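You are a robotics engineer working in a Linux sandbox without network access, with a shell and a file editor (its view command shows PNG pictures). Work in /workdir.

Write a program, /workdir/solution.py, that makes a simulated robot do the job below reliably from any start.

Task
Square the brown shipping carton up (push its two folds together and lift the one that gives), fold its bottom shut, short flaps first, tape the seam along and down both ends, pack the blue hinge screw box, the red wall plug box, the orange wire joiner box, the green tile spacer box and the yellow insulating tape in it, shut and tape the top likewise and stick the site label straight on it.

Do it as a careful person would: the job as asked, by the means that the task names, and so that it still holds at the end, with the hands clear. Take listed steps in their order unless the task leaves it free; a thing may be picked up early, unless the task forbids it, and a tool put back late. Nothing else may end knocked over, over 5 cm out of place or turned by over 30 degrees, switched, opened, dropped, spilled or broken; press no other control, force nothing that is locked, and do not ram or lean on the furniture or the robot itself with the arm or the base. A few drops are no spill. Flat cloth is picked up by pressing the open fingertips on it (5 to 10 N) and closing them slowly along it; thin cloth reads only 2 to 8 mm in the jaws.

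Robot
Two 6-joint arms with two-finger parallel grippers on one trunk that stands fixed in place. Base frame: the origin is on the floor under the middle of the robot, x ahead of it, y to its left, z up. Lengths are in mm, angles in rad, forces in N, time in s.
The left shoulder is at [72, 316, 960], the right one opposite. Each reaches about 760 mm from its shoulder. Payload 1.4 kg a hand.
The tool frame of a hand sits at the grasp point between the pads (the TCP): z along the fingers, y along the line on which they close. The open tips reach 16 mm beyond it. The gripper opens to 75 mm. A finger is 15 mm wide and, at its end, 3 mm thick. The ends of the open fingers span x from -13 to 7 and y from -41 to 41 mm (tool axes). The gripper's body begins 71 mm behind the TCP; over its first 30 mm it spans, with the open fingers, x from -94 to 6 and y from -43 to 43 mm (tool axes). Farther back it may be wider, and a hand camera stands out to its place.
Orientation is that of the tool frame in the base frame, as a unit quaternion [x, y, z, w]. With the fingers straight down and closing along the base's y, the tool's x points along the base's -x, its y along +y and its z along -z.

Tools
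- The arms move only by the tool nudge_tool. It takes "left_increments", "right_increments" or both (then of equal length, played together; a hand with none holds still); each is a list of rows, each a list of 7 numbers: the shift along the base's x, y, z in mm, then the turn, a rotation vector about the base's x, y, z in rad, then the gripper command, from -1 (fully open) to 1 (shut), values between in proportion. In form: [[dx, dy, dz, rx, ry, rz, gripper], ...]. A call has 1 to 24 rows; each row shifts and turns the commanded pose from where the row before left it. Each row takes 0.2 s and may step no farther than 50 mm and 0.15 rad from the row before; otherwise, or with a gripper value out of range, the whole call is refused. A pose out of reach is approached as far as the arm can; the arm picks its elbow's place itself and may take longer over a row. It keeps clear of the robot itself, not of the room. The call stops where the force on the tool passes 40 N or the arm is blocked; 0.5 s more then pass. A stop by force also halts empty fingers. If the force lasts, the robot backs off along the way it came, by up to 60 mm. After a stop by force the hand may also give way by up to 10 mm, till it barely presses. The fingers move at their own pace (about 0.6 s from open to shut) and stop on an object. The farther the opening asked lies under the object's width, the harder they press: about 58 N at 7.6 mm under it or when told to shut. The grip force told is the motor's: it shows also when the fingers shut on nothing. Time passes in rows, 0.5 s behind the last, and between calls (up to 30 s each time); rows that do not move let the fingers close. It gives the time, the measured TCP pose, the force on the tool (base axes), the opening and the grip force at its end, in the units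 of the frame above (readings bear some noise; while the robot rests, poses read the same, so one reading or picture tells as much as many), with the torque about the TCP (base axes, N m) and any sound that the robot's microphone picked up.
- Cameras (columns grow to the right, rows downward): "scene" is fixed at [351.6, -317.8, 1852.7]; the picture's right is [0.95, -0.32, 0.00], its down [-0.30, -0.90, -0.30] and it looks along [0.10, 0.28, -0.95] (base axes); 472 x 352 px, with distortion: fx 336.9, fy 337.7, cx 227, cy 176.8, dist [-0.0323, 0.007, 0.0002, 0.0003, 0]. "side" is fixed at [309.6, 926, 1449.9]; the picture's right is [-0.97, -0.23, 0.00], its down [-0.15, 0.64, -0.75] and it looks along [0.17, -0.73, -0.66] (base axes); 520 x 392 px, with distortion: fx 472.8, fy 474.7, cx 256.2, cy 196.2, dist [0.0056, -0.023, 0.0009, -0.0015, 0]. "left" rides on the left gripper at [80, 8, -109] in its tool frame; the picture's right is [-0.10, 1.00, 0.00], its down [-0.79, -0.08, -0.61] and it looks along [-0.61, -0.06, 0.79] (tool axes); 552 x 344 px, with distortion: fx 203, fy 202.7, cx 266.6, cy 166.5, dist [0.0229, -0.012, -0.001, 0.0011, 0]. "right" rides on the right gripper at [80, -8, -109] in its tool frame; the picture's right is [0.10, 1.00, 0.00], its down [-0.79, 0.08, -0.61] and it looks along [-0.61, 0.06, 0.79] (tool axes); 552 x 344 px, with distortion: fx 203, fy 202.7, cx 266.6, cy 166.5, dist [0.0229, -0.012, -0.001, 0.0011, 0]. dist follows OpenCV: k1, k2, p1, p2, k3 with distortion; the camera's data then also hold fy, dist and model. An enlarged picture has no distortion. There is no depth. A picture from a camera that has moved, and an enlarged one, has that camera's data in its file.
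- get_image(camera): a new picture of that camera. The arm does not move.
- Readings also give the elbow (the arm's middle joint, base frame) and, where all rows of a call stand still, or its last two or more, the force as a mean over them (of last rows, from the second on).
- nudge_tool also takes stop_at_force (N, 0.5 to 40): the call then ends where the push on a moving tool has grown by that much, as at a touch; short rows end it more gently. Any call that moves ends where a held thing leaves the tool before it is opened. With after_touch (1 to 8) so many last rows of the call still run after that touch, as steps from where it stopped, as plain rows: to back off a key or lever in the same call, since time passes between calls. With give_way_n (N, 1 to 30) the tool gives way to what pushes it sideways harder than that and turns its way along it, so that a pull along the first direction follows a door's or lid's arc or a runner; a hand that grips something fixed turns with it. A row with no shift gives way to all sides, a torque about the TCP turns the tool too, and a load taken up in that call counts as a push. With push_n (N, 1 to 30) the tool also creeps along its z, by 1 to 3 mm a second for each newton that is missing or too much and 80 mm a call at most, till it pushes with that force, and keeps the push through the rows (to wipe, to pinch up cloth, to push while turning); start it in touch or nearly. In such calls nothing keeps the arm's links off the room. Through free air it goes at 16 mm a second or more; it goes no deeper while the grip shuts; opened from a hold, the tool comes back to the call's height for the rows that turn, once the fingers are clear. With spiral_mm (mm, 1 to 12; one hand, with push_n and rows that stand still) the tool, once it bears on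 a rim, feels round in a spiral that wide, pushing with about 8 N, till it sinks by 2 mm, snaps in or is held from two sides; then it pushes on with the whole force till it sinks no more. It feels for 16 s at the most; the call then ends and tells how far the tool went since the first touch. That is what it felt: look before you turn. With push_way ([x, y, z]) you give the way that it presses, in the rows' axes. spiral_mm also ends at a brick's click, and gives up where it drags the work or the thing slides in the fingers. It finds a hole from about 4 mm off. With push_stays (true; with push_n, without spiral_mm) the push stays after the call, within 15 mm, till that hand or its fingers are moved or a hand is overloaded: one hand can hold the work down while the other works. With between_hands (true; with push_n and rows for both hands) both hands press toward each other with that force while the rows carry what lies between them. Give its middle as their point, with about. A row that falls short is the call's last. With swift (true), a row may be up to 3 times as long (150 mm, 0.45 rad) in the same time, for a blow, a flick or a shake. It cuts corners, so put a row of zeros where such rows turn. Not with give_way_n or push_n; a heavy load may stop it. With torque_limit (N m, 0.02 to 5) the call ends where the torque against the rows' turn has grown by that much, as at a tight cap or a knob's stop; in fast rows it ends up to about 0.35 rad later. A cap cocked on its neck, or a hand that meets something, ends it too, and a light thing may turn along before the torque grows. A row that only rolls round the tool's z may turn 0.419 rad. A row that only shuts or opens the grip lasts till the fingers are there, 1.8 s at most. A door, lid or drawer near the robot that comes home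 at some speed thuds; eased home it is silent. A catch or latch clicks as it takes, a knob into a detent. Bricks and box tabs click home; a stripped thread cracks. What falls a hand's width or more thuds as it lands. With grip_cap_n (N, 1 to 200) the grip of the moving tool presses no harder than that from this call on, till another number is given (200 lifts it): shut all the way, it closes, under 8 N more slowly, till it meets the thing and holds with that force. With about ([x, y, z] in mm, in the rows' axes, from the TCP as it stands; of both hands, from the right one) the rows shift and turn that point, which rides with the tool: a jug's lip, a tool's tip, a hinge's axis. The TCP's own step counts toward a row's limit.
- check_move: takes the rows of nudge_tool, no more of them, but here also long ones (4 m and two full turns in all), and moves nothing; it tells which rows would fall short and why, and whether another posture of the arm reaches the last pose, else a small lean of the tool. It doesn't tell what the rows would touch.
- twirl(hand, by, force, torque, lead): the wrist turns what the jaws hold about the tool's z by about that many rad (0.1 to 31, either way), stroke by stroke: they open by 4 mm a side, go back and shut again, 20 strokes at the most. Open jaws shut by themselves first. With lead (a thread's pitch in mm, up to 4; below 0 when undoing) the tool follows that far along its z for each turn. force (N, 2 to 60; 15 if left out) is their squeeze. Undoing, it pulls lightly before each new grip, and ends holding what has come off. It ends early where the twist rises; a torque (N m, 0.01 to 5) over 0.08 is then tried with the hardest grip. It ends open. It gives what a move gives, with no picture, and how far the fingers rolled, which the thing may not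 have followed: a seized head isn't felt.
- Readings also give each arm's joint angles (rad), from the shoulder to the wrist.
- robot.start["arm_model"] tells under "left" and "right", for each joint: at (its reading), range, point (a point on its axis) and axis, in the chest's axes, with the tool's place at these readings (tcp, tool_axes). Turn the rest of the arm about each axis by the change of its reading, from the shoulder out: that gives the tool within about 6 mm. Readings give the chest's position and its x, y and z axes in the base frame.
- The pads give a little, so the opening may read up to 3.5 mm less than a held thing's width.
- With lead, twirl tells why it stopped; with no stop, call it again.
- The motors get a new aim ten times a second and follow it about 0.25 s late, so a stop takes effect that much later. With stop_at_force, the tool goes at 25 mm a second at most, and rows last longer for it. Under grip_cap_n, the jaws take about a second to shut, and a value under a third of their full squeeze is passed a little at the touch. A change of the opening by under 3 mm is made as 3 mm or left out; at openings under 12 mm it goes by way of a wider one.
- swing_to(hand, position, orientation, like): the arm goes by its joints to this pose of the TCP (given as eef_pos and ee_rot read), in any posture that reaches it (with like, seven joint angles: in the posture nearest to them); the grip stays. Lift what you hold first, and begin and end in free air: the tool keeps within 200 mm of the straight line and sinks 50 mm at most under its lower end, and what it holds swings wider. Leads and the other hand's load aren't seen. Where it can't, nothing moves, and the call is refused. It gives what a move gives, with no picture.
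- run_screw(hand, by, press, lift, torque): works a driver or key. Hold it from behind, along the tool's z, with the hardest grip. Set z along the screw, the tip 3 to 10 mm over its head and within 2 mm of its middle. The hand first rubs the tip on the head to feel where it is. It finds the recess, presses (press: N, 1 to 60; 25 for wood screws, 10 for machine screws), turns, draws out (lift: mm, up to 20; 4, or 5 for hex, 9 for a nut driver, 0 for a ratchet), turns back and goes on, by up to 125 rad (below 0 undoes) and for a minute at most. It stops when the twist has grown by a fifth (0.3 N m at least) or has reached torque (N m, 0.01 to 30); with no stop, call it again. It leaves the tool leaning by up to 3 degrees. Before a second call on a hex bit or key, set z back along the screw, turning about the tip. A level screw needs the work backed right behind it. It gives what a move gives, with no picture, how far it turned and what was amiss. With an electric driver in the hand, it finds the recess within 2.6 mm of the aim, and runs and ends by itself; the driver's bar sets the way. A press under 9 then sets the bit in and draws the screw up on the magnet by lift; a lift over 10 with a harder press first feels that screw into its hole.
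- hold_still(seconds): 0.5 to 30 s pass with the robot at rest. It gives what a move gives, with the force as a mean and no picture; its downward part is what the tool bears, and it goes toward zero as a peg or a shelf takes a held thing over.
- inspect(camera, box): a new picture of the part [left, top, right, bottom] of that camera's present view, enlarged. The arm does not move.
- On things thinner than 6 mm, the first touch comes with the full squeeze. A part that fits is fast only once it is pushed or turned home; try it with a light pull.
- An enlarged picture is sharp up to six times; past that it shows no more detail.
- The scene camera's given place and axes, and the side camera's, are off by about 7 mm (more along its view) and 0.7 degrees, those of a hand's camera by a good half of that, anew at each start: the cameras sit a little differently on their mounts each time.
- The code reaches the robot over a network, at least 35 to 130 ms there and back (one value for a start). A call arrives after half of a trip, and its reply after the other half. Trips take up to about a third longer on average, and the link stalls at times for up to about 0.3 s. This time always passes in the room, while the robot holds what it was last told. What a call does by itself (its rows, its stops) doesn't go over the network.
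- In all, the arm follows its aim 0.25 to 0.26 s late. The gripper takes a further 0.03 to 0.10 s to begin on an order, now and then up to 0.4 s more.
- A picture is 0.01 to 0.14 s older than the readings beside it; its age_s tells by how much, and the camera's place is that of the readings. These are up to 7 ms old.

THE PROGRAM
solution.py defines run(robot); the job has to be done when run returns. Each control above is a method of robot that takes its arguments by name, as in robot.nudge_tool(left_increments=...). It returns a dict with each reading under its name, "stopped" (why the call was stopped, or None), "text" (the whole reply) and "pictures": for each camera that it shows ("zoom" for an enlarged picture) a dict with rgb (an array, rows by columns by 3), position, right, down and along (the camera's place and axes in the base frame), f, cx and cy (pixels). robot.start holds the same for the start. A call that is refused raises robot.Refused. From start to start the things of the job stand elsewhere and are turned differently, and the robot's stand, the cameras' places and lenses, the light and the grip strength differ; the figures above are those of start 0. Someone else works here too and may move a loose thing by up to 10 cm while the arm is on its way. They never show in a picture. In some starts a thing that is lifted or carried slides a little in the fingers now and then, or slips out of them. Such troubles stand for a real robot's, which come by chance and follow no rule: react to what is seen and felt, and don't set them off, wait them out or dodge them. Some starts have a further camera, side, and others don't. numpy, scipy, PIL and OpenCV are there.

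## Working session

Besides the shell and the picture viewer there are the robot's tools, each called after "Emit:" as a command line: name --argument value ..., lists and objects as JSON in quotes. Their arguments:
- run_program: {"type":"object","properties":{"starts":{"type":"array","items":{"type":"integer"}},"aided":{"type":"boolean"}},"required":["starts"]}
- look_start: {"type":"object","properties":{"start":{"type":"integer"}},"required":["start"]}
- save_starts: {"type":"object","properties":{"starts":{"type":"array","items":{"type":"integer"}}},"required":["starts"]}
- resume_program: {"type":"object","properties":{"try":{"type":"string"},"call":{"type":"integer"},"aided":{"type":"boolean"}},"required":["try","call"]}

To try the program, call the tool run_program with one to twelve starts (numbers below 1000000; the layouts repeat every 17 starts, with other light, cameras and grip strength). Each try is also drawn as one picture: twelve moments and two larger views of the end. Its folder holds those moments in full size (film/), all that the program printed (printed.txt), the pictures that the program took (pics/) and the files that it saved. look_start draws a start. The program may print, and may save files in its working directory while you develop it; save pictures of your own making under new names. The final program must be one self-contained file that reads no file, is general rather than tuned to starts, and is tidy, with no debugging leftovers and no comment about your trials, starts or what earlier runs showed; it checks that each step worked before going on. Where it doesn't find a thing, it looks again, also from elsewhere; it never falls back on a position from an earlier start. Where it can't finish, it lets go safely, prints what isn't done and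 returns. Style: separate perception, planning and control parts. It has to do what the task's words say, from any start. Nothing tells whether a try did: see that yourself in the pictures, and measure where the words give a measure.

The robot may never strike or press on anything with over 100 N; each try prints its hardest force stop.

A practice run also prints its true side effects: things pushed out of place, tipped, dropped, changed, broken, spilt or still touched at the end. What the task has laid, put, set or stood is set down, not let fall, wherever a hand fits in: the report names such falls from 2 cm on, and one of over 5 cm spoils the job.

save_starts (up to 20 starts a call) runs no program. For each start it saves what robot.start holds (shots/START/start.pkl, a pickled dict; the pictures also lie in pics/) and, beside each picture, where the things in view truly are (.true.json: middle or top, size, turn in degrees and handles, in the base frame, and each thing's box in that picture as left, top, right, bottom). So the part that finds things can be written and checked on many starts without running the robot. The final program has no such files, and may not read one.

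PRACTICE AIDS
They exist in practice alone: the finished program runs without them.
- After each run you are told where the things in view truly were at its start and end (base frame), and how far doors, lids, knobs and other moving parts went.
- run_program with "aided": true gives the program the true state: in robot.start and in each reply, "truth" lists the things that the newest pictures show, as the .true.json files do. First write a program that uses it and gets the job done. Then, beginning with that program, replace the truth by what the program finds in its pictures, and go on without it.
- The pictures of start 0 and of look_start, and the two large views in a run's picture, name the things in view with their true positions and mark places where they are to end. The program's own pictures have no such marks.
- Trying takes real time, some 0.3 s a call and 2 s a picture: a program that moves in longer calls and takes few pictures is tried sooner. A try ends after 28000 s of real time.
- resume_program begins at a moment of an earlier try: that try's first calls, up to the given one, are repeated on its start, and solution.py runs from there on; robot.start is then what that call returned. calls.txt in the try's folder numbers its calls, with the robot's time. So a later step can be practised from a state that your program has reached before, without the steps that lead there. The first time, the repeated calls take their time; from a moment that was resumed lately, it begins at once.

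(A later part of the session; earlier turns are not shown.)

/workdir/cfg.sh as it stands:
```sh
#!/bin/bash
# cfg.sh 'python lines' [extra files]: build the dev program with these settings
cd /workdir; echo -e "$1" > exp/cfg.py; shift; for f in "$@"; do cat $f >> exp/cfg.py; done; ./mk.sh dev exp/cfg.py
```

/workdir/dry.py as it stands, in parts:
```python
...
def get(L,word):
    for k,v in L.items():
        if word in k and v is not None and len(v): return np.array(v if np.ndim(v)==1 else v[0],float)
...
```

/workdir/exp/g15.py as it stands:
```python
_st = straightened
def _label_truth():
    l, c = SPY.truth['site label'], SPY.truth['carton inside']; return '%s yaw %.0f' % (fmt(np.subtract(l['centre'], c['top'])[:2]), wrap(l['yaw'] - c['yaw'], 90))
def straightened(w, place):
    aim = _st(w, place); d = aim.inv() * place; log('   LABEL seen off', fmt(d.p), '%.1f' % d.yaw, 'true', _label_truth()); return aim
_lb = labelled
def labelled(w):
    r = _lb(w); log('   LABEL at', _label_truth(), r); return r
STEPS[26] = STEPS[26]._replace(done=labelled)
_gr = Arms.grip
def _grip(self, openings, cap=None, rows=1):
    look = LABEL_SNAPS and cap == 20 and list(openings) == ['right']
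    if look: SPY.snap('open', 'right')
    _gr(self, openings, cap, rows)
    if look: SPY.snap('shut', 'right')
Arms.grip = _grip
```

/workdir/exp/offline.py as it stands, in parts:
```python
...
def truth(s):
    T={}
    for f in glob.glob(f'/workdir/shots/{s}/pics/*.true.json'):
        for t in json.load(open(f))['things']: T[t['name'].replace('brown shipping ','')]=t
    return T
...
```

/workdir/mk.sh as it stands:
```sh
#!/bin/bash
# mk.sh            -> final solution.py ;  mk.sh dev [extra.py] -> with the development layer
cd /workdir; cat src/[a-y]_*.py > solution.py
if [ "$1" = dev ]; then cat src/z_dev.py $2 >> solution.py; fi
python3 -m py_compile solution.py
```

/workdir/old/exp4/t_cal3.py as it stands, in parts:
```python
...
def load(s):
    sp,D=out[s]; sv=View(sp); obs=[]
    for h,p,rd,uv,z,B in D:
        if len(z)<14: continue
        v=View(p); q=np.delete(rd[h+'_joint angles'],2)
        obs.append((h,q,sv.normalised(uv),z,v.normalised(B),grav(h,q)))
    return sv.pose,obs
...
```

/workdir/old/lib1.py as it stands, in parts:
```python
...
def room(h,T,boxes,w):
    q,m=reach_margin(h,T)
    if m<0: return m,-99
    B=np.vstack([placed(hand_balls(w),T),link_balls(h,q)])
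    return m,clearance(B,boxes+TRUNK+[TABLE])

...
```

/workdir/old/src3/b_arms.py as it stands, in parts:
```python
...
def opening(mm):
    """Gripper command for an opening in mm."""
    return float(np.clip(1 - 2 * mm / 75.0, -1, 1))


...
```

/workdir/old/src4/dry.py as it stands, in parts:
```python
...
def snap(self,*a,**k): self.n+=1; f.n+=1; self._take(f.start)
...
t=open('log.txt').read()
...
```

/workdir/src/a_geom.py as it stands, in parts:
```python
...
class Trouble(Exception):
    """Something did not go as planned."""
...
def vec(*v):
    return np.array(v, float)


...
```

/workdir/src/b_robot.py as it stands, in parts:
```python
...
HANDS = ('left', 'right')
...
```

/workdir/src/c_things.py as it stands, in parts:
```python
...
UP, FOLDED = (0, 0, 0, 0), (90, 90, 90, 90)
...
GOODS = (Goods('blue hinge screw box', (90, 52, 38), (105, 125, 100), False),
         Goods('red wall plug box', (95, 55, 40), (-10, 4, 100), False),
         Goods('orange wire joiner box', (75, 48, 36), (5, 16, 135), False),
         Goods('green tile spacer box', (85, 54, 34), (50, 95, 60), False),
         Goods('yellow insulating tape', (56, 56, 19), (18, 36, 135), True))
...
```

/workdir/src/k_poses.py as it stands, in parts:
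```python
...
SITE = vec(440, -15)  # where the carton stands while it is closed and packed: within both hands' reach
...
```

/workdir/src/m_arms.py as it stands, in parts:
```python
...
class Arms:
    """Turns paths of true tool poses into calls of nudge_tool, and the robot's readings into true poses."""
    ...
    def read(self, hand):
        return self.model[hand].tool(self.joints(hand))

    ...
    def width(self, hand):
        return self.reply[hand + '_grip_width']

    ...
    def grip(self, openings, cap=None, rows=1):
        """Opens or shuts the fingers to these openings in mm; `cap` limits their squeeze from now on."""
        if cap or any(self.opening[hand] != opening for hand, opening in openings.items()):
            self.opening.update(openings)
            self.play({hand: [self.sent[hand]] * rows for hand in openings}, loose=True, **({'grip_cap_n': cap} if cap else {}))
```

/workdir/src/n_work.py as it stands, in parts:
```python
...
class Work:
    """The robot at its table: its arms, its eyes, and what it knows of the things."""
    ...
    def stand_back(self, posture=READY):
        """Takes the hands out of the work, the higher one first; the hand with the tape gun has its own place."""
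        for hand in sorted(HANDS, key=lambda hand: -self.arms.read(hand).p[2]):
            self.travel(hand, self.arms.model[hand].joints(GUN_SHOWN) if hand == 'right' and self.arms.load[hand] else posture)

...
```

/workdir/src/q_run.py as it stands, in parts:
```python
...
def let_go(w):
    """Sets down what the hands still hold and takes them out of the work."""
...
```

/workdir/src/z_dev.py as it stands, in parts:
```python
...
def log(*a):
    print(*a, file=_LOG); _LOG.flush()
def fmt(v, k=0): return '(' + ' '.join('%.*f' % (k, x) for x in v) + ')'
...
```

Emit:
run_program --starts '[9,12,3,5]' --aided true

```text
start 9: the program ran to its end; ended at 394 s after 375 calls; force stops 0; side effects: none; picture: runs/107_start9/film.png
truly, at the start (base frame, mm): brown shipping carton middle [437.0, 26.0, 742.0], turned -83.0 degrees; blue hinge screw box middle [430.0, 354.0, 759.0], turned 91.0 degrees; brown shipping carton inside top [393.0, 20.0, 828.0], turned -83.0 degrees; red wall plug box middle [337.0, 292.0, 760.0], turned -115.0 degrees; orange wire joiner box middle [633.0, 298.0, 758.0], turned 80.0 degrees; green tile spacer box middle [538.0, 265.0, 757.0], turned 119.0 degrees; yellow insulating tape middle [641.0, 445.0, 749.0], turned 59.0 degrees; site label middle [450.0, -507.0, 815.0], turned -78.0 degrees; brown shipping carton front bottom flap middle [344.0, 14.0, 742.0], turned to 0.0 degrees (shut 90.0, open 0.0); brown shipping carton back bottom flap middle [366.0, -155.0, 752.0], turned to 0.0 degrees (shut 90.0, open 0.0); brown shipping carton left bottom flap middle [344.0, 49.0, 749.0], turned to 0.0 degrees (shut 90.0, open 0.0); brown shipping carton right bottom flap middle [374.0, -189.0, 745.0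], turned to -0.0 degrees (shut 90.0, open 0.0); brown shipping carton left wall middle [433.0, 61.0, 749.0], turned to 2.0 degrees (shut 90.0, open 0.0); brown shipping carton back wall middle [459.0, -143.0, 752.0], turned to 178.0 degrees (shut 90.0, open 0.0); brown shipping carton right wall middle [464.0, -178.0, 745.0], turned to 2.0 degrees (shut 90.0, open 0.0); brown shipping carton front top flap middle [530.0, 38.0, 742.0], turned to 0.0 degrees (shut 90.0, open 0.0)
truly, at the end (base frame, mm): brown shipping carton middle [437.0, 26.0, 742.0], turned -83.0 degrees; blue hinge screw box middle [454.0, 398.0, 759.0], turned -1.0 degrees; brown shipping carton inside top [393.0, 20.0, 828.0], turned -83.0 degrees; red wall plug box middle [420.0, 241.0, 760.0], turned 180.0 degrees; orange wire joiner box middle [437.0, 321.0, 758.0], turned 0.0 degrees; green tile spacer box middle [539.0, 262.0, 757.0], turned 149.0 degrees; yellow insulating tape middle [641.0, 445.0, 749.0], turned 59.0 degrees; site label middle [450.0, -507.0, 815.0], turned -78.0 degrees; label feeder middle [476.0, -502.0, 777.0], turned -78.0 degrees
truly, parts that move: brown shipping carton front bottom flap turns from 90 (shut) to 0 (open) degrees: 0 at the start, 0 to 0 on the way, 0 at the end; brown shipping carton back bottom flap turns from 90 (shut) to 0 (open) degrees: 0 at the start, 0 to 0 on the way, 0 at the end; brown shipping carton left bottom flap turns from 90 (shut) to 0 (open) degrees: 0 at the start, 0 to 0 on the way, 0 at the end; brown shipping carton right bottom flap turns from 90 (shut) to 0 (open) degrees: -0 at the start, -0 to -0 on the way, -0 at the end; brown shipping carton left wall turns from 90 (shut) to 0 (open) degrees: 2 at the start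, 2 to 2 on the way, 2 at the end; brown shipping carton back wall turns from 90 (shut) to 0 (open) degrees: 178 at the start, 178 to 178 on the way, 178 at the end; brown shipping carton right wall turns from 90 (shut) to 0 (open) degrees: 2 at the start, 2 to 2 on the way, 2 at the end; brown shipping carton front top flap turns from 90 (shut) to 0 (open) degrees: 0 at the start, 0 to 0 on the way, 0 at the end
reached the end, cpu 38

start 12: the program ran to its end; ended at 383 s after 339 calls; force stops 0; side effects: none; picture: runs/107_start12/film.png
truly, at the start (base frame, mm): brown shipping carton middle [377.0, 121.0, 742.0], turned -75.0 degrees; blue hinge screw box middle [359.0, 471.0, 759.0], turned 131.0 degrees; brown shipping carton inside top [334.0, 110.0, 828.0], turned -75.0 degrees; red wall plug box middle [513.0, 355.0, 760.0], turned -79.0 degrees; orange wire joiner box middle [508.0, 530.0, 758.0], turned 128.0 degrees; green tile spacer box middle [638.0, 459.0, 757.0], turned -112.0 degrees; yellow insulating tape middle [354.0, 373.0, 749.0], turned 176.0 degrees; site label middle [490.0, -396.0, 815.0], turned -81.0 degrees; brown shipping carton back bottom flap middle [329.0, -67.0, 752.0], turned to 0.0 degrees (shut 90.0, open 0.0); brown shipping carton front bottom flap middle [286.0, 97.0, 742.0], turned to 0.0 degrees (shut 90.0, open 0.0); brown shipping carton left bottom flap middle [281.0, 132.0, 749.0], turned to 0.0 degrees (shut 90.0, open 0.0); brown shipping carton back wall middle [420.0, -44.0, 752.0], turned to 178.0 degrees (shut 90.0, open 0.0); brown shipping carton left wall middle [368.0, 155.0, 749.0], turned to 2.0 degrees (shut 90.0, open 0.0); brown shipping carton left top flap middle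 [456.0, 177.0, 749.0], turned to 0.0 degrees (shut 90.0, open 0.0); brown shipping carton back top flap middle [511.0, -20.0, 752.0], turned to 0.0 degrees (shut 90.0, open 0.0); brown shipping carton front top flap middle [468.0, 144.0, 742.0], turned to 0.0 degrees (shut 90.0, open 0.0)
truly, at the end (base frame, mm): blue hinge screw box middle [434.0, 320.0, 759.0], turned 180.0 degrees; brown shipping carton inside top [334.0, 110.0, 828.0], turned -75.0 degrees; red wall plug box middle [536.0, 399.0, 760.0], turned -1.0 degrees; orange wire joiner box middle [534.0, 282.0, 758.0], turned 180.0 degrees; green tile spacer box middle [443.0, 401.0, 757.0], turned 179.0 degrees; yellow insulating tape middle [354.0, 373.0, 749.0], turned 176.0 degrees; site label middle [490.0, -396.0, 815.0], turned -81.0 degrees; label feeder middle [515.0, -392.0, 777.0], turned -81.0 degrees
truly, parts that move: brown shipping carton back bottom flap turns from 90 (shut) to 0 (open) degrees: 0 at the start, 0 to 0 on the way, 0 at the end; brown shipping carton front bottom flap turns from 90 (shut) to 0 (open) degrees: 0 at the start, 0 to 0 on the way, 0 at the end; brown shipping carton left bottom flap turns from 90 (shut) to 0 (open) degrees: 0 at the start, 0 to 0 on the way, 0 at the end; brown shipping carton back wall turns from 90 (shut) to 0 (open) degrees: 178 at the start, 178 to 178 on the way, 178 at the end; brown shipping carton left wall turns from 90 (shut) to 0 (open) degrees: 2 at the start, 2 to 2 on the way, 2 at the end; brown shipping carton left top flap turns from 90 (shut) to 0 (open) degrees: 0 at the start, 0 to 0 on the way, 0 at the end; brown shipping carton back top flap turns from 90 (shut) to 0 (open) degrees: 0 at the start, 0 to 0 on the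 way, 0 at the end; brown shipping carton front top flap turns from 90 (shut) to 0 (open) degrees: 0 at the start, 0 to 0 on the way, 0 at the end
reached the end, cpu 41

start 3: the program ran to its end; ended at 377 s after 333 calls; force stops 0; side effects: none; picture: runs/107_start3/film.png
truly, at the start (base frame, mm): brown shipping carton middle [405.0, -25.0, 742.0], turned -73.0 degrees; blue hinge screw box middle [632.0, 261.0, 759.0], turned 175.0 degrees; brown shipping carton inside top [362.0, -38.0, 828.0], turned -73.0 degrees; red wall plug box middle [317.0, 290.0, 760.0], turned 79.0 degrees; orange wire joiner box middle [415.0, 285.0, 758.0], turned -32.0 degrees; green tile spacer box middle [428.0, 180.0, 757.0], turned 72.0 degrees; yellow insulating tape middle [676.0, 352.0, 749.0], turned 29.0 degrees; site label middle [512.0, -556.0, 815.0], turned -129.0 degrees; brown shipping carton left wall middle [395.0, 9.0, 749.0], turned to 2.0 degrees (shut 90.0, open 0.0); brown shipping carton left top flap middle [481.0, 35.0, 749.0], turned to 0.0 degrees (shut 90.0, open 0.0); brown shipping carton left bottom flap middle [309.0, -18.0, 749.0], turned to 0.0 degrees (shut 90.0, open 0.0); brown shipping carton front top flap middle [495.0, 3.0, 742.0], turned to 0.0 degrees (shut 90.0, open 0.0); brown shipping carton right bottom flap middle [380.0, -247.0, 745.0], turned to -0.0 degrees (shut 90.0, open 0.0); brown shipping carton front bottom flap middle [315.0, -53.0, 742.0], turned to 0.0 degrees (shut 90.0, open 0.0); brown shipping carton back bottom flap middle [366.0, -215.0, 752.0], turned to 0.0 degrees (shut 90.0, open 0.0); red tape gun middle [530.0, -385.0, 769.0], turned 10.0 degrees
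truly, at the end (base frame, mm): brown shipping carton middle [405.0, -25.0, 742.0], turned -73.0 degrees; blue hinge screw box middle [489.0, 406.0, 759.0], turned -180.0 degrees; brown shipping carton inside top [362.0, -38.0, 828.0], turned -73.0 degrees; red wall plug box middle [533.0, 264.0, 760.0], turned 0.0 degrees; orange wire joiner box middle [414.0, 302.0, 758.0], turned 0.0 degrees; green tile spacer box middle [431.0, 219.0, 757.0], turned 0.0 degrees; yellow insulating tape middle [676.0, 352.0, 749.0], turned 29.0 degrees; site label middle [512.0, -556.0, 815.0], turned -129.0 degrees; label feeder middle [532.0, -572.0, 777.0], turned -129.0 degrees; red tape gun middle [530.0, -385.0, 769.0], turned 10.0 degrees; brown shipping carton back bottom flap middle [366.0, -215.0, 752.0], turned to 0.0 degrees (shut 90.0, open 0.0)
truly, parts that move: brown shipping carton left wall turns from 90 (shut) to 0 (open) degrees: 2 at the start, 2 to 2 on the way, 2 at the end; brown shipping carton left top flap turns from 90 (shut) to 0 (open) degrees: 0 at the start, 0 to 0 on the way, 0 at the end; brown shipping carton left bottom flap turns from 90 (shut) to 0 (open) degrees: 0 at the start, 0 to 0 on the way, 0 at the end; brown shipping carton front top flap turns from 90 (shut) to 0 (open) degrees: 0 at the start, 0 to 0 on the way, 0 at the end; brown shipping carton right bottom flap turns from 90 (shut) to 0 (open) degrees: -0 at the start, -0 to -0 on the way, -0 at the end; brown shipping carton front bottom flap turns from 90 (shut) to 0 (open) degrees: 0 at the start, 0 to 0 on the way, 0 at the end; brown shipping carton back bottom flap turns from 90 (shut) to 0 (open) degrees: 0 at the start, 0 to 0 on the way, 0 at the end; brown shipping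 carton back wall turns from 90 (shut) to 0 (open) degrees: 178 at the start, 178 to 178 on the way, 178 at the end
reached the end, cpu 39

start 5: the program ran to its end; ended at 239 s after 207 calls; force stops 0; side effects: none; picture: runs/107_start5/film.png
truly, at the start (base frame, mm): brown shipping carton middle [370.0, 0.0, 742.0], turned -90.0 degrees; blue hinge screw box middle [293.0, 357.0, 759.0], turned 36.0 degrees; brown shipping carton inside top [325.0, 0.0, 828.0], turned -90.0 degrees; red wall plug box middle [255.0, 186.0, 760.0], turned 117.0 degrees; orange wire joiner box middle [459.0, 380.0, 758.0], turned -22.0 degrees; green tile spacer box middle [366.0, 179.0, 757.0], turned -135.0 degrees; yellow insulating tape middle [540.0, 229.0, 749.0], turned -3.0 degrees; site label middle [290.0, -515.0, 815.0], turned -90.0 degrees; brown shipping carton back bottom flap middle [276.0, -170.0, 752.0], turned to 0.0 degrees (shut 90.0, open 0.0); brown shipping carton back wall middle [370.0, -170.0, 752.0], turned to 178.0 degrees (shut 90.0, open 0.0); brown shipping carton front bottom flap middle [276.0, 0.0, 742.0], turned to 0.0 degrees (shut 90.0, open 0.0); brown shipping carton left bottom flap middle [280.0, 35.0, 749.0], turned to 0.0 degrees (shut 90.0, open 0.0); brown shipping carton left wall middle [370.0, 35.0, 749.0], turned to 2.0 degrees (shut 90.0, open 0.0); brown shipping carton back top flap middle [464.0, -170.0, 752.0], turned to 0.0 degrees (shut 90.0, open 0.0); brown shipping carton front top flap middle [464.0, 0.0, 742.0], turned to 0.0 degrees (shut 90.0, open 0.0); brown shipping carton left top flap middle [460.0, 35.0, 749.0], turned to 0.0 degrees (shut 90.0, open 0.0)
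truly, at the end (base frame, mm): brown shipping carton middle [370.0, 0.0, 742.0], turned -90.0 degrees; blue hinge screw box middle [293.0, 357.0, 759.0], turned 36.0 degrees; brown shipping carton inside top [325.0, 0.0, 828.0], turned -90.0 degrees; red wall plug box middle [255.0, 186.0, 760.0], turned 117.0 degrees; orange wire joiner box middle [454.0, 361.0, 758.0], turned 0.0 degrees; green tile spacer box middle [417.0, 223.0, 757.0], turned 150.0 degrees; yellow insulating tape middle [540.0, 229.0, 749.0], turned -3.0 degrees; site label middle [290.0, -515.0, 815.0], turned -90.0 degrees; label feeder middle [316.0, -515.0, 777.0], turned -90.0 degrees; red tape gun middle [394.0, -391.0, 769.0], turned 2.0 degrees
truly, parts that move: brown shipping carton back bottom flap turns from 90 (shut) to 0 (open) degrees: 0 at the start, 0 to 0 on the way, 0 at the end; brown shipping carton back wall turns from 90 (shut) to 0 (open) degrees: 178 at the start, 178 to 178 on the way, 178 at the end; brown shipping carton front bottom flap turns from 90 (shut) to 0 (open) degrees: 0 at the start, 0 to 0 on the way, 0 at the end; brown shipping carton left bottom flap turns from 90 (shut) to 0 (open) degrees: 0 at the start, 0 to 0 on the way, 0 at the end; brown shipping carton left wall turns from 90 (shut) to 0 (open) degrees: 2 at the start, 2 to 2 on the way, 2 at the end; brown shipping carton back top flap turns from 90 (shut) to 0 (open) degrees: 0 at the start, 0 to 0 on the way, 0 at the end; brown shipping carton front top flap turns from 90 (shut) to 0 (open) degrees: 0 at the start, 0 to 0 on the way, 0 at the end; brown shipping carton left top flap turns from 90 (shut) to 0 (open) degrees: 0 at the start, 0 to 0 on the way, 0 at the end
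reached the end, cpu 27
```

```bash
cd /workdir && for s in 9 12 3 5; do echo "-- $s"; grep -h "GOODS\|SEEN [a-z]\|PLAN\|failed\|cannot\|TROUBLE\|expected" runs/107_start$s/log.txt | sed 's/^ *//; s/ fresh//' | tr '\n' '|' | sed 's/|GOODS stood/\nGOODS stood/g' | cut -c1-330; echo; done
```

```text
-- 9
GOODS stood blu (503 332 785) yaw -52.0 tilt 90|SEEN blu (502 332 785) on end|PLAN ease 7.0 hang 180 pitch 40|GOODS laid blu (455 398 759) yaw -1.0 tilt 0|expected (460 400 759)
GOODS stood red (402 230 787) yaw -17.0 tilt 90|SEEN red (400 230 788) on end|PLAN ease 7.0 hang 180 pitch 40|GOODS laid red (420 241 760) yaw 180.0 tilt 0|expected (420 240 760)
GOODS stood ora (578 377 777) yaw -38.0 tilt 90|SEEN ora (578 378 778) on end|PLAN ease 6.2 hang 172 pitch 40|laying failed the move was stopped: stopped in row 5 (left hand): the held thing left the tool; the commanded pose is now the measured one|GOODS failed ora (564 431 777) yaw 69.0 tilt 90|SEEN ora (565 432 778) on end|PLA
GOODS stood gre (569 234 782) yaw -39.0 tilt 90|SEEN gre (568 233 782) on end|PLAN ease 7.0 hang 180 pitch 40|GOODS laid gre (539 262 757) yaw 149.0 tilt 0|expected (540 260 757)|

-- 12
GOODS stood blu (425 307 785) yaw 161.0 tilt 90|SEEN blu (429 307 785) on end|PLAN ease 7.0 hang 180 pitch 40|GOODS laid blu (434 320 759) yaw 180.0 tilt 0|expected (440 320 759)
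GOODS stood red (471 422 787) yaw 30.0 tilt 90|SEEN red (475 422 788) on end|PLAN ease 7.0 hang 180 pitch 40|GOODS laid red (535 399 760) yaw -1.0 tilt 0|expected (540 400 760)
GOODS stood ora (576 253 777) yaw -148.0 tilt 90|SEEN ora (580 253 778) on end|PLAN ease 7.0 hang 180 pitch 40|GOODS laid ora (534 282 758) yaw 180.0 tilt 0|expected (540 280 758)
GOODS stood gre (430 427 782) yaw -163.0 tilt 90|SEEN gre (434 428 782) on end|PLAN ease 6.4 hang 15 pitch 55|GOODS laid gre (443 401 757) yaw 179.0 tilt 180|expected (440 400 757)|

-- 3
GOODS stood blu (536 255 785) yaw 103.0 tilt 90|SEEN blu (541 253 785) on end|PLAN ease 7.0 hang 180 pitch 40|GOODS laid blu (487 405 759) yaw 180.0 tilt 0|expected (480 400 759)
GOODS stood red (531 303 787) yaw 68.0 tilt 90|SEEN red (536 300 788) on end|PLAN ease 7.0 hang 0 pitch 40|GOODS laid red (533 264 760) yaw 0.0 tilt 0|expected (540 260 760)
GOODS stood ora (425 322 777) yaw -10.0 tilt 90|SEEN ora (430 321 778) on end|PLAN ease 7.0 hang 180 pitch 40|GOODS laid ora (414 302 758) yaw 0.0 tilt 0|expected (420 300 758)
GOODS stood gre (394 214 782) yaw 0.0 tilt 90|SEEN gre (399 213 782) on end|PLAN ease 6.4 hang 15 pitch 55|GOODS laid gre (431 219 757) yaw 0.0 tilt 0|expected (420 220 757)|

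-- 5
cannot stand blue hinge screw box|standing failed a move is out of reach
GOODS stood ora (483 396 777) yaw -13.0 tilt 90|SEEN ora (490 395 778) on end|PLAN ease 7.0 hang 180 pitch 40|GOODS laid ora (454 361 758) yaw 0.0 tilt 0|expected (460 360 758)
GOODS stood gre (375 220 782) yaw -121.0 tilt 90|SEEN gre (381 219 782) on end|PLAN ease 6.4 hang 180 pitch 55|GOODS laid gre (417 223 757) yaw 150.0 tilt 0|expected (420 220 757)|
```

```bash
cd /workdir && export OMP_NUM_THREADS=1 && cat > exp/s2.py <<'E'
def _within(*names):
    f = sys._getframe()
    while f:
        if f.f_code.co_name in names: return True
        f = f.f_back
    return False
def _goods_truth(tag, g):
    SPY.snap(tag, 'scene', at=vec(480, 200, 760), size=900); t = SPY.truth[g.name]
    log('   GOODS', tag, g.name[:3], fmt(t['centre']), 'yaw', t['yaw'], 'tilt', t['tilt'], 'fresh' if t['n'] >= SPY.n - 1 else 'old')
_play2 = Arms.play; _DROPS = {}
def _drop(self, aims, loose=False, **k):
    w = SPY.w; load = self.load['left']
    if 'left' in aims and load and load.goods and _DROPS.get(load.goods.name, 0) is not None and DROP:
        g = load.goods; rng = np.random.default_rng(int(abs(w.room.feeder.p[0]) * 1000) + GOODS.index(g))
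        _DROPS[g.name] = _DROPS.get(g.name, 0) + len(aims['left'][:24]); over = _DROPS[g.name] - rng.integers(4, 38)
        if over > 0:
            _DROPS[g.name] = None; n = max(1, len(aims['left'][:24]) - over)
            _play2(self, {h: p[:n] for h, p in aims.items()}, loose, **k); at = self.read('left').p; self.opening['left'] = self.width('left') + 5
            try: _play2(self, {h: (p[n:n + 3] or p[-1:]) for h, p in aims.items()}, True)
            finally: log('   INJECTED DROP at', fmt(at)); self.grip({'left': 0}, rows=4); _goods_truth('dropped', g); self.goal.update({h: self.read(h) for h in HANDS})
            raise Trouble('injected drop')
    return _play2(self, aims, loose, **k)
Arms.play = _drop
_co = Work.carry_out
def _carry_on(self, step):
    try: _co(self, step)
    except GivenUp as e:
        if not step.name.startswith('packing'): raise
        log('GAVE UP (going on)', step.name, e); print('gave up', step.name, e); let_go(self)
    if step.name.startswith('packing'):
        self.stand_back(); _goods_truth('finally', next(g for g in GOODS if g.name in step.name))
Work.carry_out = _carry_on
_pos = put_on_site
def put_on_site(w, site=SITE):
    log('   MAKE WAY', fmt(site)); _pos(w, site)
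E
./mk.sh && timeout 500 ./dry.py 9 12 -m 0 2>&1 | tail -8 | cut -c1-200; ./cfg.sh "INJECT=lambda w: not w.room.packed and _within('tape_right_half','tape_left_half')\nDROP=True\nLABEL_SNAPS=False\nLAST_STEP=25" exp/g13.py exp/g15.py exp/s2.py
```

```text
16 pick_up:3 lo L9:5
16 set_down:8 lm3 L9:1
17 second go L12
24 fold_long_flaps:12 rc L9:-10 L12:-10
24 fold_long_flaps:37 lc L9:-13 L12:-13
24 fold_long_flaps:38 lc L9:-13 L12:-13
27 carry_gun:15 rt L9:-4 L12:-4
calls/robot s/cpu 9:312/779/36 12:324/806/37
```

Emit:
run_program --starts '[136,137,138,139,140,141,142,143,144,145,146,148]' --aided true

```text
start 136: the program ran to its end; ended at 2221 s after 1805 calls; force stops 0; side effects: px gun on the floor; picture: runs/108_start136/film.png
truly, at the start (base frame, mm): blue hinge screw box middle [398.0, 312.0, 759.0], turned 68.0 degrees; brown shipping carton inside top [475.0, 100.0, 828.0], turned -90.0 degrees; red wall plug box middle [418.0, 500.0, 760.0], turned -6.0 degrees; orange wire joiner box middle [703.0, 355.0, 758.0], turned -160.0 degrees; green tile spacer box middle [525.0, 311.0, 757.0], turned -90.0 degrees; yellow insulating tape middle [632.0, 482.0, 749.0], turned -110.0 degrees; site label middle [440.0, -415.0, 815.0], turned -90.0 degrees; brown shipping carton back bottom flap middle [426.0, -70.0, 752.0], turned to 0.0 degrees (shut 90.0, open 0.0); brown shipping carton right bottom flap middle [430.0, -105.0, 745.0], turned to -0.0 degrees (shut 90.0, open 0.0); brown shipping carton front bottom flap middle [426.0, 100.0, 742.0], turned to 0.0 degrees (shut 90.0, open 0.0); brown shipping carton left bottom flap middle [430.0, 135.0, 749.0], turned to 0.0 degrees (shut 90.0, open 0.0); brown shipping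 carton back wall middle [520.0, -70.0, 752.0], turned to 178.0 degrees (shut 90.0, open 0.0); brown shipping carton right wall middle [520.0, -105.0, 745.0], turned to 2.0 degrees (shut 90.0, open 0.0); brown shipping carton left wall middle [520.0, 135.0, 749.0], turned to 2.0 degrees (shut 90.0, open 0.0); brown shipping carton back top flap middle [614.0, -70.0, 752.0], turned to 0.0 degrees (shut 90.0, open 0.0); brown shipping carton front top flap middle [614.0, 100.0, 742.0], turned to 0.0 degrees (shut 90.0, open 0.0)
truly, at the end (base frame, mm): brown shipping carton middle [353.0, -147.0, 876.0], turned -91.0 degrees; blue hinge screw box middle [398.0, 312.0, 759.0], turned 68.0 degrees; brown shipping carton inside top [439.0, -148.0, 921.0], turned -91.0 degrees; red wall plug box middle [435.0, 574.0, 760.0], turned -44.0 degrees; orange wire joiner box middle [703.0, 355.0, 758.0], turned -160.0 degrees; green tile spacer box middle [525.0, 311.0, 757.0], turned -90.0 degrees; yellow insulating tape middle [632.0, 482.0, 749.0], turned -110.0 degrees; site label middle [440.0, -415.0, 815.0], turned -90.0 degrees; brown shipping carton right wall middle [437.0, -273.0, 876.0], turned to 87.7 degrees (shut 90.0, open 0.0); brown shipping carton right bottom flap middle [439.0, -230.0, 923.0], turned to 89.7 degrees (shut 90.0, open 0.0); label feeder middle [466.0, -415.0, 777.0], turned -90.0 degrees; brown shipping carton right top flap middle [437.0, -273.0, 787.0], turned to 0.1 degrees (shut 90.0, open 0.0); brown shipping carton back bottom flap middle [483.0, -156.0, 927.0], turned to 89.5 degrees (shut 90.0, open 0.0); brown shipping carton back wall middle [526.0, -157.0, 876.0], turned to 92.3 degrees (shut 90.0, open 0.0); brown shipping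 carton front bottom flap middle [396.0, -147.0, 927.0], turned to 89.5 degrees (shut 90.0, open 0.0); brown shipping carton back top flap middle [525.0, -157.0, 783.0], turned to 0.8 degrees (shut 90.0, open 0.0)
truly, parts that move: brown shipping carton back bottom flap turns from 90 (shut) to 0 (open) degrees: 0 at the start, -12.2 to 90.3 on the way, 89.5 at the end; brown shipping carton right bottom flap turns from 90 (shut) to 0 (open) degrees: -0 at the start, -0 to 121.5 on the way, 89.7 at the end; brown shipping carton front bottom flap turns from 90 (shut) to 0 (open) degrees: 0 at the start, -0.1 to 90.3 on the way, 89.5 at the end; brown shipping carton left bottom flap turns from 90 (shut) to 0 (open) degrees: 0 at the start, 0 to 119.8 on the way, 89.7 at the end; brown shipping carton back wall turns from 90 (shut) to 0 (open) degrees: 178 at the start, 45 to 178 on the way, 92.3 at the end; brown shipping carton right wall turns from 90 (shut) to 0 (open) degrees: 2 at the start, 2 to 135 on the way, 87.7 at the end; brown shipping carton left wall turns from 90 (shut) to 0 (open) degrees: 2 at the start, 2 to 89.6 on the way, 87.7 at the end; brown shipping carton back top flap turns from 90 (shut) to 0 (open) degrees: 0 at the start, -0.9 to 1.3 on the way, 0.8 at the end
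gave up at 10 taping the bottom laying the tape gun in its place did not work

start 137: the program ran to its end; ended at 1174 s after 921 calls; force stops 0; side effects: px screws was dropped, not set down; px plugs was dropped, not set down; px joiners was dropped, not set down; blue hinge screw box was let fall 23 cm into its place; red wall plug box was let fall 24 cm into its place; orange wire joiner box was let fall 19 cm into its place; picture: runs/108_start137/film.png
truly, at the start (base frame, mm): brown shipping carton middle [470.0, 50.0, 742.0], turned -90.0 degrees; blue hinge screw box middle [350.0, 421.0, 759.0], turned -91.0 degrees; brown shipping carton inside top [425.0, 50.0, 828.0], turned -90.0 degrees; red wall plug box middle [390.0, 245.0, 760.0], turned -2.0 degrees; orange wire joiner box middle [492.0, 441.0, 758.0], turned -33.0 degrees; green tile spacer box middle [606.0, 247.0, 757.0], turned 48.0 degrees; yellow insulating tape middle [635.0, 362.0, 749.0], turned -11.0 degrees; site label middle [390.0, -465.0, 815.0], turned -90.0 degrees; brown shipping carton back bottom flap middle [376.0, -120.0, 752.0], turned to 0.0 degrees (shut 90.0, open 0.0); brown shipping carton front bottom flap middle [376.0, 50.0, 742.0], turned to 0.0 degrees (shut 90.0, open 0.0); brown shipping carton left bottom flap middle [380.0, 85.0, 749.0], turned to 0.0 degrees (shut 90.0, open 0.0); brown shipping carton back wall middle [470.0, -120.0, 752.0], turned to 178.0 degrees (shut 90.0, open 0.0); brown shipping carton left wall middle [470.0, 85.0, 749.0], turned to 2.0 degrees (shut 90.0, open 0.0); brown shipping carton back top flap middle [564.0, -120.0, 752.0], turned to 0.0 degrees (shut 90.0, open 0.0); brown shipping carton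 front top flap middle [564.0, 50.0, 742.0], turned to 0.0 degrees (shut 90.0, open 0.0); brown shipping carton left top flap middle [560.0, 85.0, 749.0], turned to 0.0 degrees (shut 90.0, open 0.0)
truly, at the end (base frame, mm): brown shipping carton middle [539.0, -7.0, 792.0], turned -86.0 degrees; blue hinge screw box middle [518.0, -38.0, 773.0], turned 96.0 degrees; brown shipping carton inside top [452.0, -12.0, 748.0], turned -86.0 degrees; red wall plug box middle [400.0, -54.0, 767.0], turned -87.0 degrees; orange wire joiner box middle [488.0, 61.0, 785.0], turned -84.0 degrees; green tile spacer box middle [426.0, 21.0, 786.0], turned -87.0 degrees; yellow insulating tape middle [468.0, -75.0, 757.0], turned -27.0 degrees; site label middle [390.0, -465.0, 815.0], turned -90.0 degrees; label feeder middle [416.0, -465.0, 777.0], turned -90.0 degrees; red tape gun middle [482.0, -328.0, 769.0], turned 3.0 degrees
truly, parts that move: brown shipping carton back bottom flap turns from 90 (shut) to 0 (open) degrees: 0 at the start, -12.4 to 90.3 on the way, 90 at the end; brown shipping carton front bottom flap turns from 90 (shut) to 0 (open) degrees: 0 at the start, -1 to 90.3 on the way, 90 at the end; brown shipping carton left bottom flap turns from 90 (shut) to 0 (open) degrees: 0 at the start, -0.1 to 121.3 on the way, 89.7 at the end; brown shipping carton back wall turns from 90 (shut) to 0 (open) degrees: 178 at the start, 45 to 178 on the way, 92.3 at the end; brown shipping carton left wall turns from 90 (shut) to 0 (open) degrees: 2 at the start, 2 to 89.3 on the way, 87.7 at the end; brown shipping carton back top flap turns from 90 (shut) to 0 (open) degrees: 0 at the start, -2 to 90.3 on the way, 90.2 at the end; brown shipping carton front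 top flap turns from 90 (shut) to 0 (open) degrees: 0 at the start, -9.4 to 90.3 on the way, 90.2 at the end; brown shipping carton left top flap turns from 90 (shut) to 0 (open) degrees: 0 at the start, 0 to 101.5 on the way, 89.9 at the end
reached the end, cpu 84

start 138: the program ran to its end; ended at 1921 s after 1730 calls; force stops 0; side effects: px plugs was dropped, not set down; px joiners was dropped, not set down; red wall plug box was let fall 27 cm into its place; orange wire joiner box was let fall 23 cm into its place; yellow insulating tape was let fall 4 cm into its place; picture: runs/108_start138/film.png
truly, at the start (base frame, mm): brown shipping carton middle [465.0, 7.0, 742.0], turned -100.0 degrees; blue hinge screw box middle [431.0, 344.0, 759.0], turned 139.0 degrees; brown shipping carton inside top [421.0, 15.0, 828.0], turned -100.0 degrees; red wall plug box middle [298.0, 207.0, 760.0], turned 111.0 degrees; orange wire joiner box middle [410.0, 226.0, 758.0], turned 11.0 degrees; green tile spacer box middle [541.0, 203.0, 757.0], turned -175.0 degrees; yellow insulating tape middle [597.0, 290.0, 749.0], turned 1.0 degrees; site label middle [363.0, -529.0, 815.0], turned -84.0 degrees; brown shipping carton back bottom flap middle [343.0, -143.0, 752.0], turned to 0.0 degrees (shut 90.0, open 0.0); brown shipping carton front bottom flap middle [373.0, 24.0, 742.0], turned to 0.0 degrees (shut 90.0, open 0.0); brown shipping carton left bottom flap middle [383.0, 58.0, 749.0], turned to 0.0 degrees (shut 90.0, open 0.0); brown shipping carton back wall middle [435.0, -160.0, 752.0], turned to 178.0 degrees (shut 90.0, open 0.0); brown shipping carton left wall middle [471.0, 42.0, 749.0], turned to 2.0 degrees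 (shut 90.0, open 0.0); brown shipping carton back top flap middle [527.0, -177.0, 752.0], turned to 0.0 degrees (shut 90.0, open 0.0); brown shipping carton front top flap middle [557.0, -9.0, 742.0], turned to 0.0 degrees (shut 90.0, open 0.0); brown shipping carton left top flap middle [560.0, 26.0, 749.0], turned to 0.0 degrees (shut 90.0, open 0.0)
truly, at the end (base frame, mm): brown shipping carton middle [523.0, -13.0, 792.0], turned -90.0 degrees; blue hinge screw box middle [583.0, 122.0, 766.0], turned 102.0 degrees; brown shipping carton inside top [436.0, -13.0, 748.0], turned -90.0 degrees; red wall plug box middle [418.0, 25.0, 767.0], turned 96.0 degrees; orange wire joiner box middle [491.0, 57.0, 785.0], turned -89.0 degrees; green tile spacer box middle [409.0, 22.0, 804.0], turned 89.0 degrees; yellow insulating tape middle [444.0, -75.0, 757.0], turned -15.0 degrees; site label middle [363.0, -529.0, 815.0], turned -84.0 degrees; label feeder middle [389.0, -526.0, 777.0], turned -84.0 degrees; red tape gun middle [432.0, -365.0, 769.0], turned -7.0 degrees
truly, parts that move: brown shipping carton back bottom flap turns from 90 (shut) to 0 (open) degrees: 0 at the start, -12.7 to 90.3 on the way, 90 at the end; brown shipping carton front bottom flap turns from 90 (shut) to 0 (open) degrees: 0 at the start, -0.1 to 90.3 on the way, 90 at the end; brown shipping carton left bottom flap turns from 90 (shut) to 0 (open) degrees: 0 at the start, 0 to 119.7 on the way, 89.7 at the end; brown shipping carton back wall turns from 90 (shut) to 0 (open) degrees: 178 at the start, 45 to 178 on the way, 91 at the end; brown shipping carton left wall turns from 90 (shut) to 0 (open) degrees: 2 at the start, 2 to 89.5 on the way, 89 at the end; brown shipping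 carton back top flap turns from 90 (shut) to 0 (open) degrees: 0 at the start, -1.1 to 90.3 on the way, 90 at the end; brown shipping carton front top flap turns from 90 (shut) to 0 (open) degrees: 0 at the start, -10 to 90.3 on the way, 90.2 at the end; brown shipping carton left top flap turns from 90 (shut) to 0 (open) degrees: 0 at the start, -0.2 to 101.5 on the way, 89.9 at the end
gave up packing the blue hinge screw box the blue hinge screw box is not to be made out from the hand
reached the end, cpu 206

start 139: the program ran to its end; ended at 1936 s after 1689 calls; force stops 0; side effects: px screws was dropped, not set down; blue hinge screw box was let fall 21 cm into its place; orange wire joiner box was let fall 3 cm into its place; green tile spacer box was let fall 2 cm into its place; picture: runs/108_start139/film.png
truly, at the start (base frame, mm): brown shipping carton middle [405.0, -25.0, 742.0], turned -73.0 degrees; blue hinge screw box middle [632.0, 261.0, 759.0], turned 175.0 degrees; brown shipping carton inside top [362.0, -38.0, 828.0], turned -73.0 degrees; red wall plug box middle [317.0, 290.0, 760.0], turned 79.0 degrees; orange wire joiner box middle [415.0, 285.0, 758.0], turned -32.0 degrees; green tile spacer box middle [428.0, 180.0, 757.0], turned 72.0 degrees; yellow insulating tape middle [676.0, 352.0, 749.0], turned 29.0 degrees; site label middle [512.0, -556.0, 815.0], turned -129.0 degrees; brown shipping carton left wall middle [395.0, 9.0, 749.0], turned to 2.0 degrees (shut 90.0, open 0.0); brown shipping carton left top flap middle [481.0, 35.0, 749.0], turned to 0.0 degrees (shut 90.0, open 0.0); brown shipping carton left bottom flap middle [309.0, -18.0, 749.0], turned to 0.0 degrees (shut 90.0,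 open 0.0); brown shipping carton right bottom flap middle [380.0, -247.0, 745.0], turned to -0.0 degrees (shut 90.0, open 0.0); brown shipping carton front top flap middle [495.0, 3.0, 742.0], turned to 0.0 degrees (shut 90.0, open 0.0); brown shipping carton front bottom flap middle [315.0, -53.0, 742.0], turned to 0.0 degrees (shut 90.0, open 0.0); brown shipping carton back bottom flap middle [366.0, -215.0, 752.0], turned to 0.0 degrees (shut 90.0, open 0.0); label feeder middle [532.0, -572.0, 777.0], turned -129.0 degrees
truly, at the end (base frame, mm): brown shipping carton middle [528.0, -11.0, 792.0], turned -89.0 degrees; blue hinge screw box middle [502.0, -45.0, 773.0], turned 97.0 degrees; brown shipping carton inside top [441.0, -12.0, 748.0], turned -89.0 degrees; red wall plug box middle [411.0, -71.0, 775.0], turned -77.0 degrees; orange wire joiner box middle [486.0, 56.0, 785.0], turned -88.0 degrees; green tile spacer box middle [414.0, 26.0, 764.0], turned -90.0 degrees; yellow insulating tape middle [520.0, 261.0, 768.0], turned 23.0 degrees; site label middle [512.0, -556.0, 815.0], turned -129.0 degrees; label feeder middle [532.0, -572.0, 777.0], turned -129.0 degrees; red tape gun middle [542.0, -389.0, 769.0], turned 11.0 degrees
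truly, parts that move: brown shipping carton left wall turns from 90 (shut) to 0 (open) degrees: 2 at the start, 2 to 89.9 on the way, 88.8 at the end; brown shipping carton left top flap turns from 90 (shut) to 0 (open) degrees: 0 at the start, 0 to 101.9 on the way, 89.9 at the end; brown shipping carton left bottom flap turns from 90 (shut) to 0 (open) degrees: 0 at the start, 0 to 119.1 on the way, 89.7 at the end; brown shipping carton right bottom flap turns from 90 (shut) to 0 (open) degrees: -0 at the start, -0 to 113.3 on the way, 89.7 at the end; brown shipping carton front top flap turns from 90 (shut) to 0 (open) degrees: 0 at the start, -10.5 to 90.3 on the way, 90.2 at the end; brown shipping carton front bottom flap turns from 90 (shut) to 0 (open) degrees: 0 at the start, -0.2 to 90.3 on the way, 90 at the end; brown shipping carton back bottom flap turns from 90 (shut) to 0 (open) degrees: 0 at the start, -15.6 to 90.3 on the way, 90 at the end; brown shipping carton right wall turns from 90 (shut) to 0 (open) degrees: 2 at the start, 2 to 135 on the way, 88.8 at the end
gave up packing the yellow insulating tape the yellow insulating tape is not between the fingers
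reached the end, cpu 166

start 140: the program ran to its end; ended at 1345 s after 1109 calls; force stops 0; side effects: px spacers was dropped, not set down; green tile spacer box was let fall 23 cm into its place; picture: runs/108_start140/film.png
truly, at the start (base frame, mm): brown shipping carton middle [499.0, 107.0, 742.0], turned -83.0 degrees; blue hinge screw box middle [369.0, 294.0, 759.0], turned 110.0 degrees; brown shipping carton inside top [455.0, 101.0, 828.0], turned -83.0 degrees; red wall plug box middle [479.0, 466.0, 760.0], turned 114.0 degrees; orange wire joiner box middle [537.0, 361.0, 758.0], turned -15.0 degrees; green tile spacer box middle [357.0, 452.0, 757.0], turned -69.0 degrees; yellow insulating tape middle [637.0, 421.0, 749.0], turned -110.0 degrees; site label middle [426.0, -443.0, 815.0], turned -72.0 degrees; brown shipping carton back bottom flap middle [428.0, -74.0, 752.0], turned to 0.0 degrees (shut 90.0, open 0.0); brown shipping carton front bottom flap middle [406.0, 95.0, 742.0], turned to 0.0 degrees (shut 90.0, open 0.0); brown shipping carton left bottom flap middle [406.0, 130.0, 749.0], turned to 0.0 degrees (shut 90.0, open 0.0); brown shipping carton back wall middle [521.0, -62.0, 752.0], turned to 178.0 degrees (shut 90.0, open 0.0); brown shipping carton left wall middle [495.0, 141.0, 749.0], turned to 2.0 degrees (shut 90.0, open 0.0); brown shipping carton back top flap middle [614.0, -50.0, 752.0], turned to 0.0 degrees (shut 90.0, open 0.0); brown shipping carton front top flap middle [592.0, 118.0, 742.0], turned to 0.0 degrees (shut 90.0, open 0.0); brown shipping carton left top flap middle [584.0, 153.0, 749.0], turned to 0.0 degrees (shut 90.0, open 0.0)
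truly, at the end (base frame, mm): brown shipping carton middle [519.0, -13.0, 792.0], turned -92.0 degrees; brown shipping carton inside top [432.0, -11.0, 748.0], turned -92.0 degrees; red wall plug box middle [398.0, -76.0, 767.0], turned 91.0 degrees; orange wire joiner box middle [482.0, 13.0, 764.0], turned -96.0 degrees; green tile spacer box middle [395.0, 18.0, 774.0], turned -135.0 degrees; yellow insulating tape middle [439.0, -67.0, 796.0], turned -89.0 degrees; site label middle [426.0, -443.0, 815.0], turned -72.0 degrees; label feeder middle [451.0, -435.0, 777.0], turned -72.0 degrees
truly, parts that move: brown shipping carton back bottom flap turns from 90 (shut) to 0 (open) degrees: 0 at the start, -13.1 to 90.3 on the way, 90 at the end; brown shipping carton front bottom flap turns from 90 (shut) to 0 (open) degrees: 0 at the start, -2 to 90.3 on the way, 90 at the end; brown shipping carton left bottom flap turns from 90 (shut) to 0 (open) degrees: 0 at the start, 0 to 122 on the way, 89.7 at the end; brown shipping carton back wall turns from 90 (shut) to 0 (open) degrees: 178 at the start, 45 to 178 on the way, 92.3 at the end; brown shipping carton left wall turns from 90 (shut) to 0 (open) degrees: 2 at the start, 2 to 89.1 on the way, 87.7 at the end; brown shipping carton back top flap turns from 90 (shut) to 0 (open) degrees: 0 at the start, -1.8 to 90.3 on the way, 90.3 at the end; brown shipping carton front top flap turns from 90 (shut) to 0 (open) degrees: 0 at the start, -8.8 to 90.3 on the way, 90.2 at the end; brown shipping carton left top flap turns from 90 (shut) to 0 (open) degrees: 0 at the start, 0 to 114.7 on the way, 90 at the end
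reached the end, cpu 94

start 141: the program ran to its end; ended at 1514 s after 1249 calls; force stops 0; side effects: px spacers was dropped, not set down; green tile spacer box was let fall 26 cm into its place; picture: runs/108_start141/film.png
truly, at the start (base frame, mm): brown shipping carton middle [370.0, 0.0, 742.0], turned -90.0 degrees; blue hinge screw box middle [293.0, 357.0, 759.0], turned 36.0 degrees; brown shipping carton inside top [325.0, 0.0, 828.0], turned -90.0 degrees; red wall plug box middle [255.0, 186.0, 760.0], turned 117.0 degrees; orange wire joiner box middle [459.0, 380.0, 758.0], turned -22.0 degrees; green tile spacer box middle [366.0, 179.0, 757.0], turned -135.0 degrees; yellow insulating tape middle [540.0, 229.0, 749.0], turned -3.0 degrees; site label middle [290.0, -515.0, 815.0], turned -90.0 degrees; label feeder middle [316.0, -515.0, 777.0], turned -90.0 degrees; red tape gun middle [394.0, -391.0, 769.0], turned 2.0 degrees; brown shipping carton left bottom flap middle [280.0, 35.0, 749.0], turned to 0.0 degrees (shut 90.0, open 0.0); brown shipping carton right bottom flap middle [280.0, -205.0, 745.0], turned to -0.0 degrees (shut 90.0, open 0.0); brown shipping carton left wall middle [370.0, 35.0, 749.0], turned to 2.0 degrees (shut 90.0, open 0.0); brown shipping carton right wall middle [370.0, -205.0, 745.0], turned to 2.0 degrees (shut 90.0, open 0.0); brown shipping carton front bottom flap middle [276.0, 0.0, 742.0], turned to 0.0 degrees (shut 90.0, open 0.0); brown shipping carton back bottom flap middle [276.0, -170.0, 752.0], turned to 0.0 degrees (shut 90.0, open 0.0)
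truly, at the end (base frame, mm): brown shipping carton middle [525.0, -14.0, 792.0], turned -92.0 degrees; blue hinge screw box middle [487.0, -76.0, 766.0], turned -93.0 degrees; brown shipping carton inside top [438.0, -12.0, 748.0], turned -92.0 degrees; red wall plug box middle [409.0, -77.0, 767.0], turned -93.0 degrees; orange wire joiner box middle [607.0, 132.0, 758.0], turned -109.0 degrees; green tile spacer box middle [654.0, 67.0, 786.0], turned 41.0 degrees; yellow insulating tape middle [448.0, -69.0, 796.0], turned 25.0 degrees; site label middle [290.0, -515.0, 815.0], turned -90.0 degrees; label feeder middle [316.0, -515.0, 777.0], turned -90.0 degrees; red tape gun middle [393.0, -378.0, 769.0], turned 2.0 degrees
truly, parts that move: brown shipping carton left bottom flap turns from 90 (shut) to 0 (open) degrees: 0 at the start, -0.5 to 117.9 on the way, 89.7 at the end; brown shipping carton right bottom flap turns from 90 (shut) to 0 (open) degrees: -0 at the start, -0.2 to 122.1 on the way, 89.7 at the end; brown shipping carton left wall turns from 90 (shut) to 0 (open) degrees: 2 at the start, 2 to 90 on the way, 88.8 at the end; brown shipping carton right wall turns from 90 (shut) to 0 (open) degrees: 2 at the start, 2 to 135 on the way, 88.8 at the end; brown shipping carton front bottom flap turns from 90 (shut) to 0 (open) degrees: 0 at the start, -0.1 to 90.3 on the way, 90 at the end; brown shipping carton back bottom flap turns from 90 (shut) to 0 (open) degrees: 0 at the start, -14.2 to 90.3 on the way, 90 at the end; brown shipping carton back wall turns from 90 (shut) to 0 (open) degrees: 178 at the start, 45 to 178 on the way, 91.2 at the end; brown shipping carton back top flap turns from 90 (shut) to 0 (open) degrees: 0 at the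 start, -0.2 to 90.3 on the way, 90.1 at the end
gave up packing the green tile spacer box the green tile spacer box is out of reach
reached the end, cpu 130

start 142: the program ran to its end; ended at 1744 s after 1590 calls; force stops 0; side effects: none; picture: runs/108_start142/film.png
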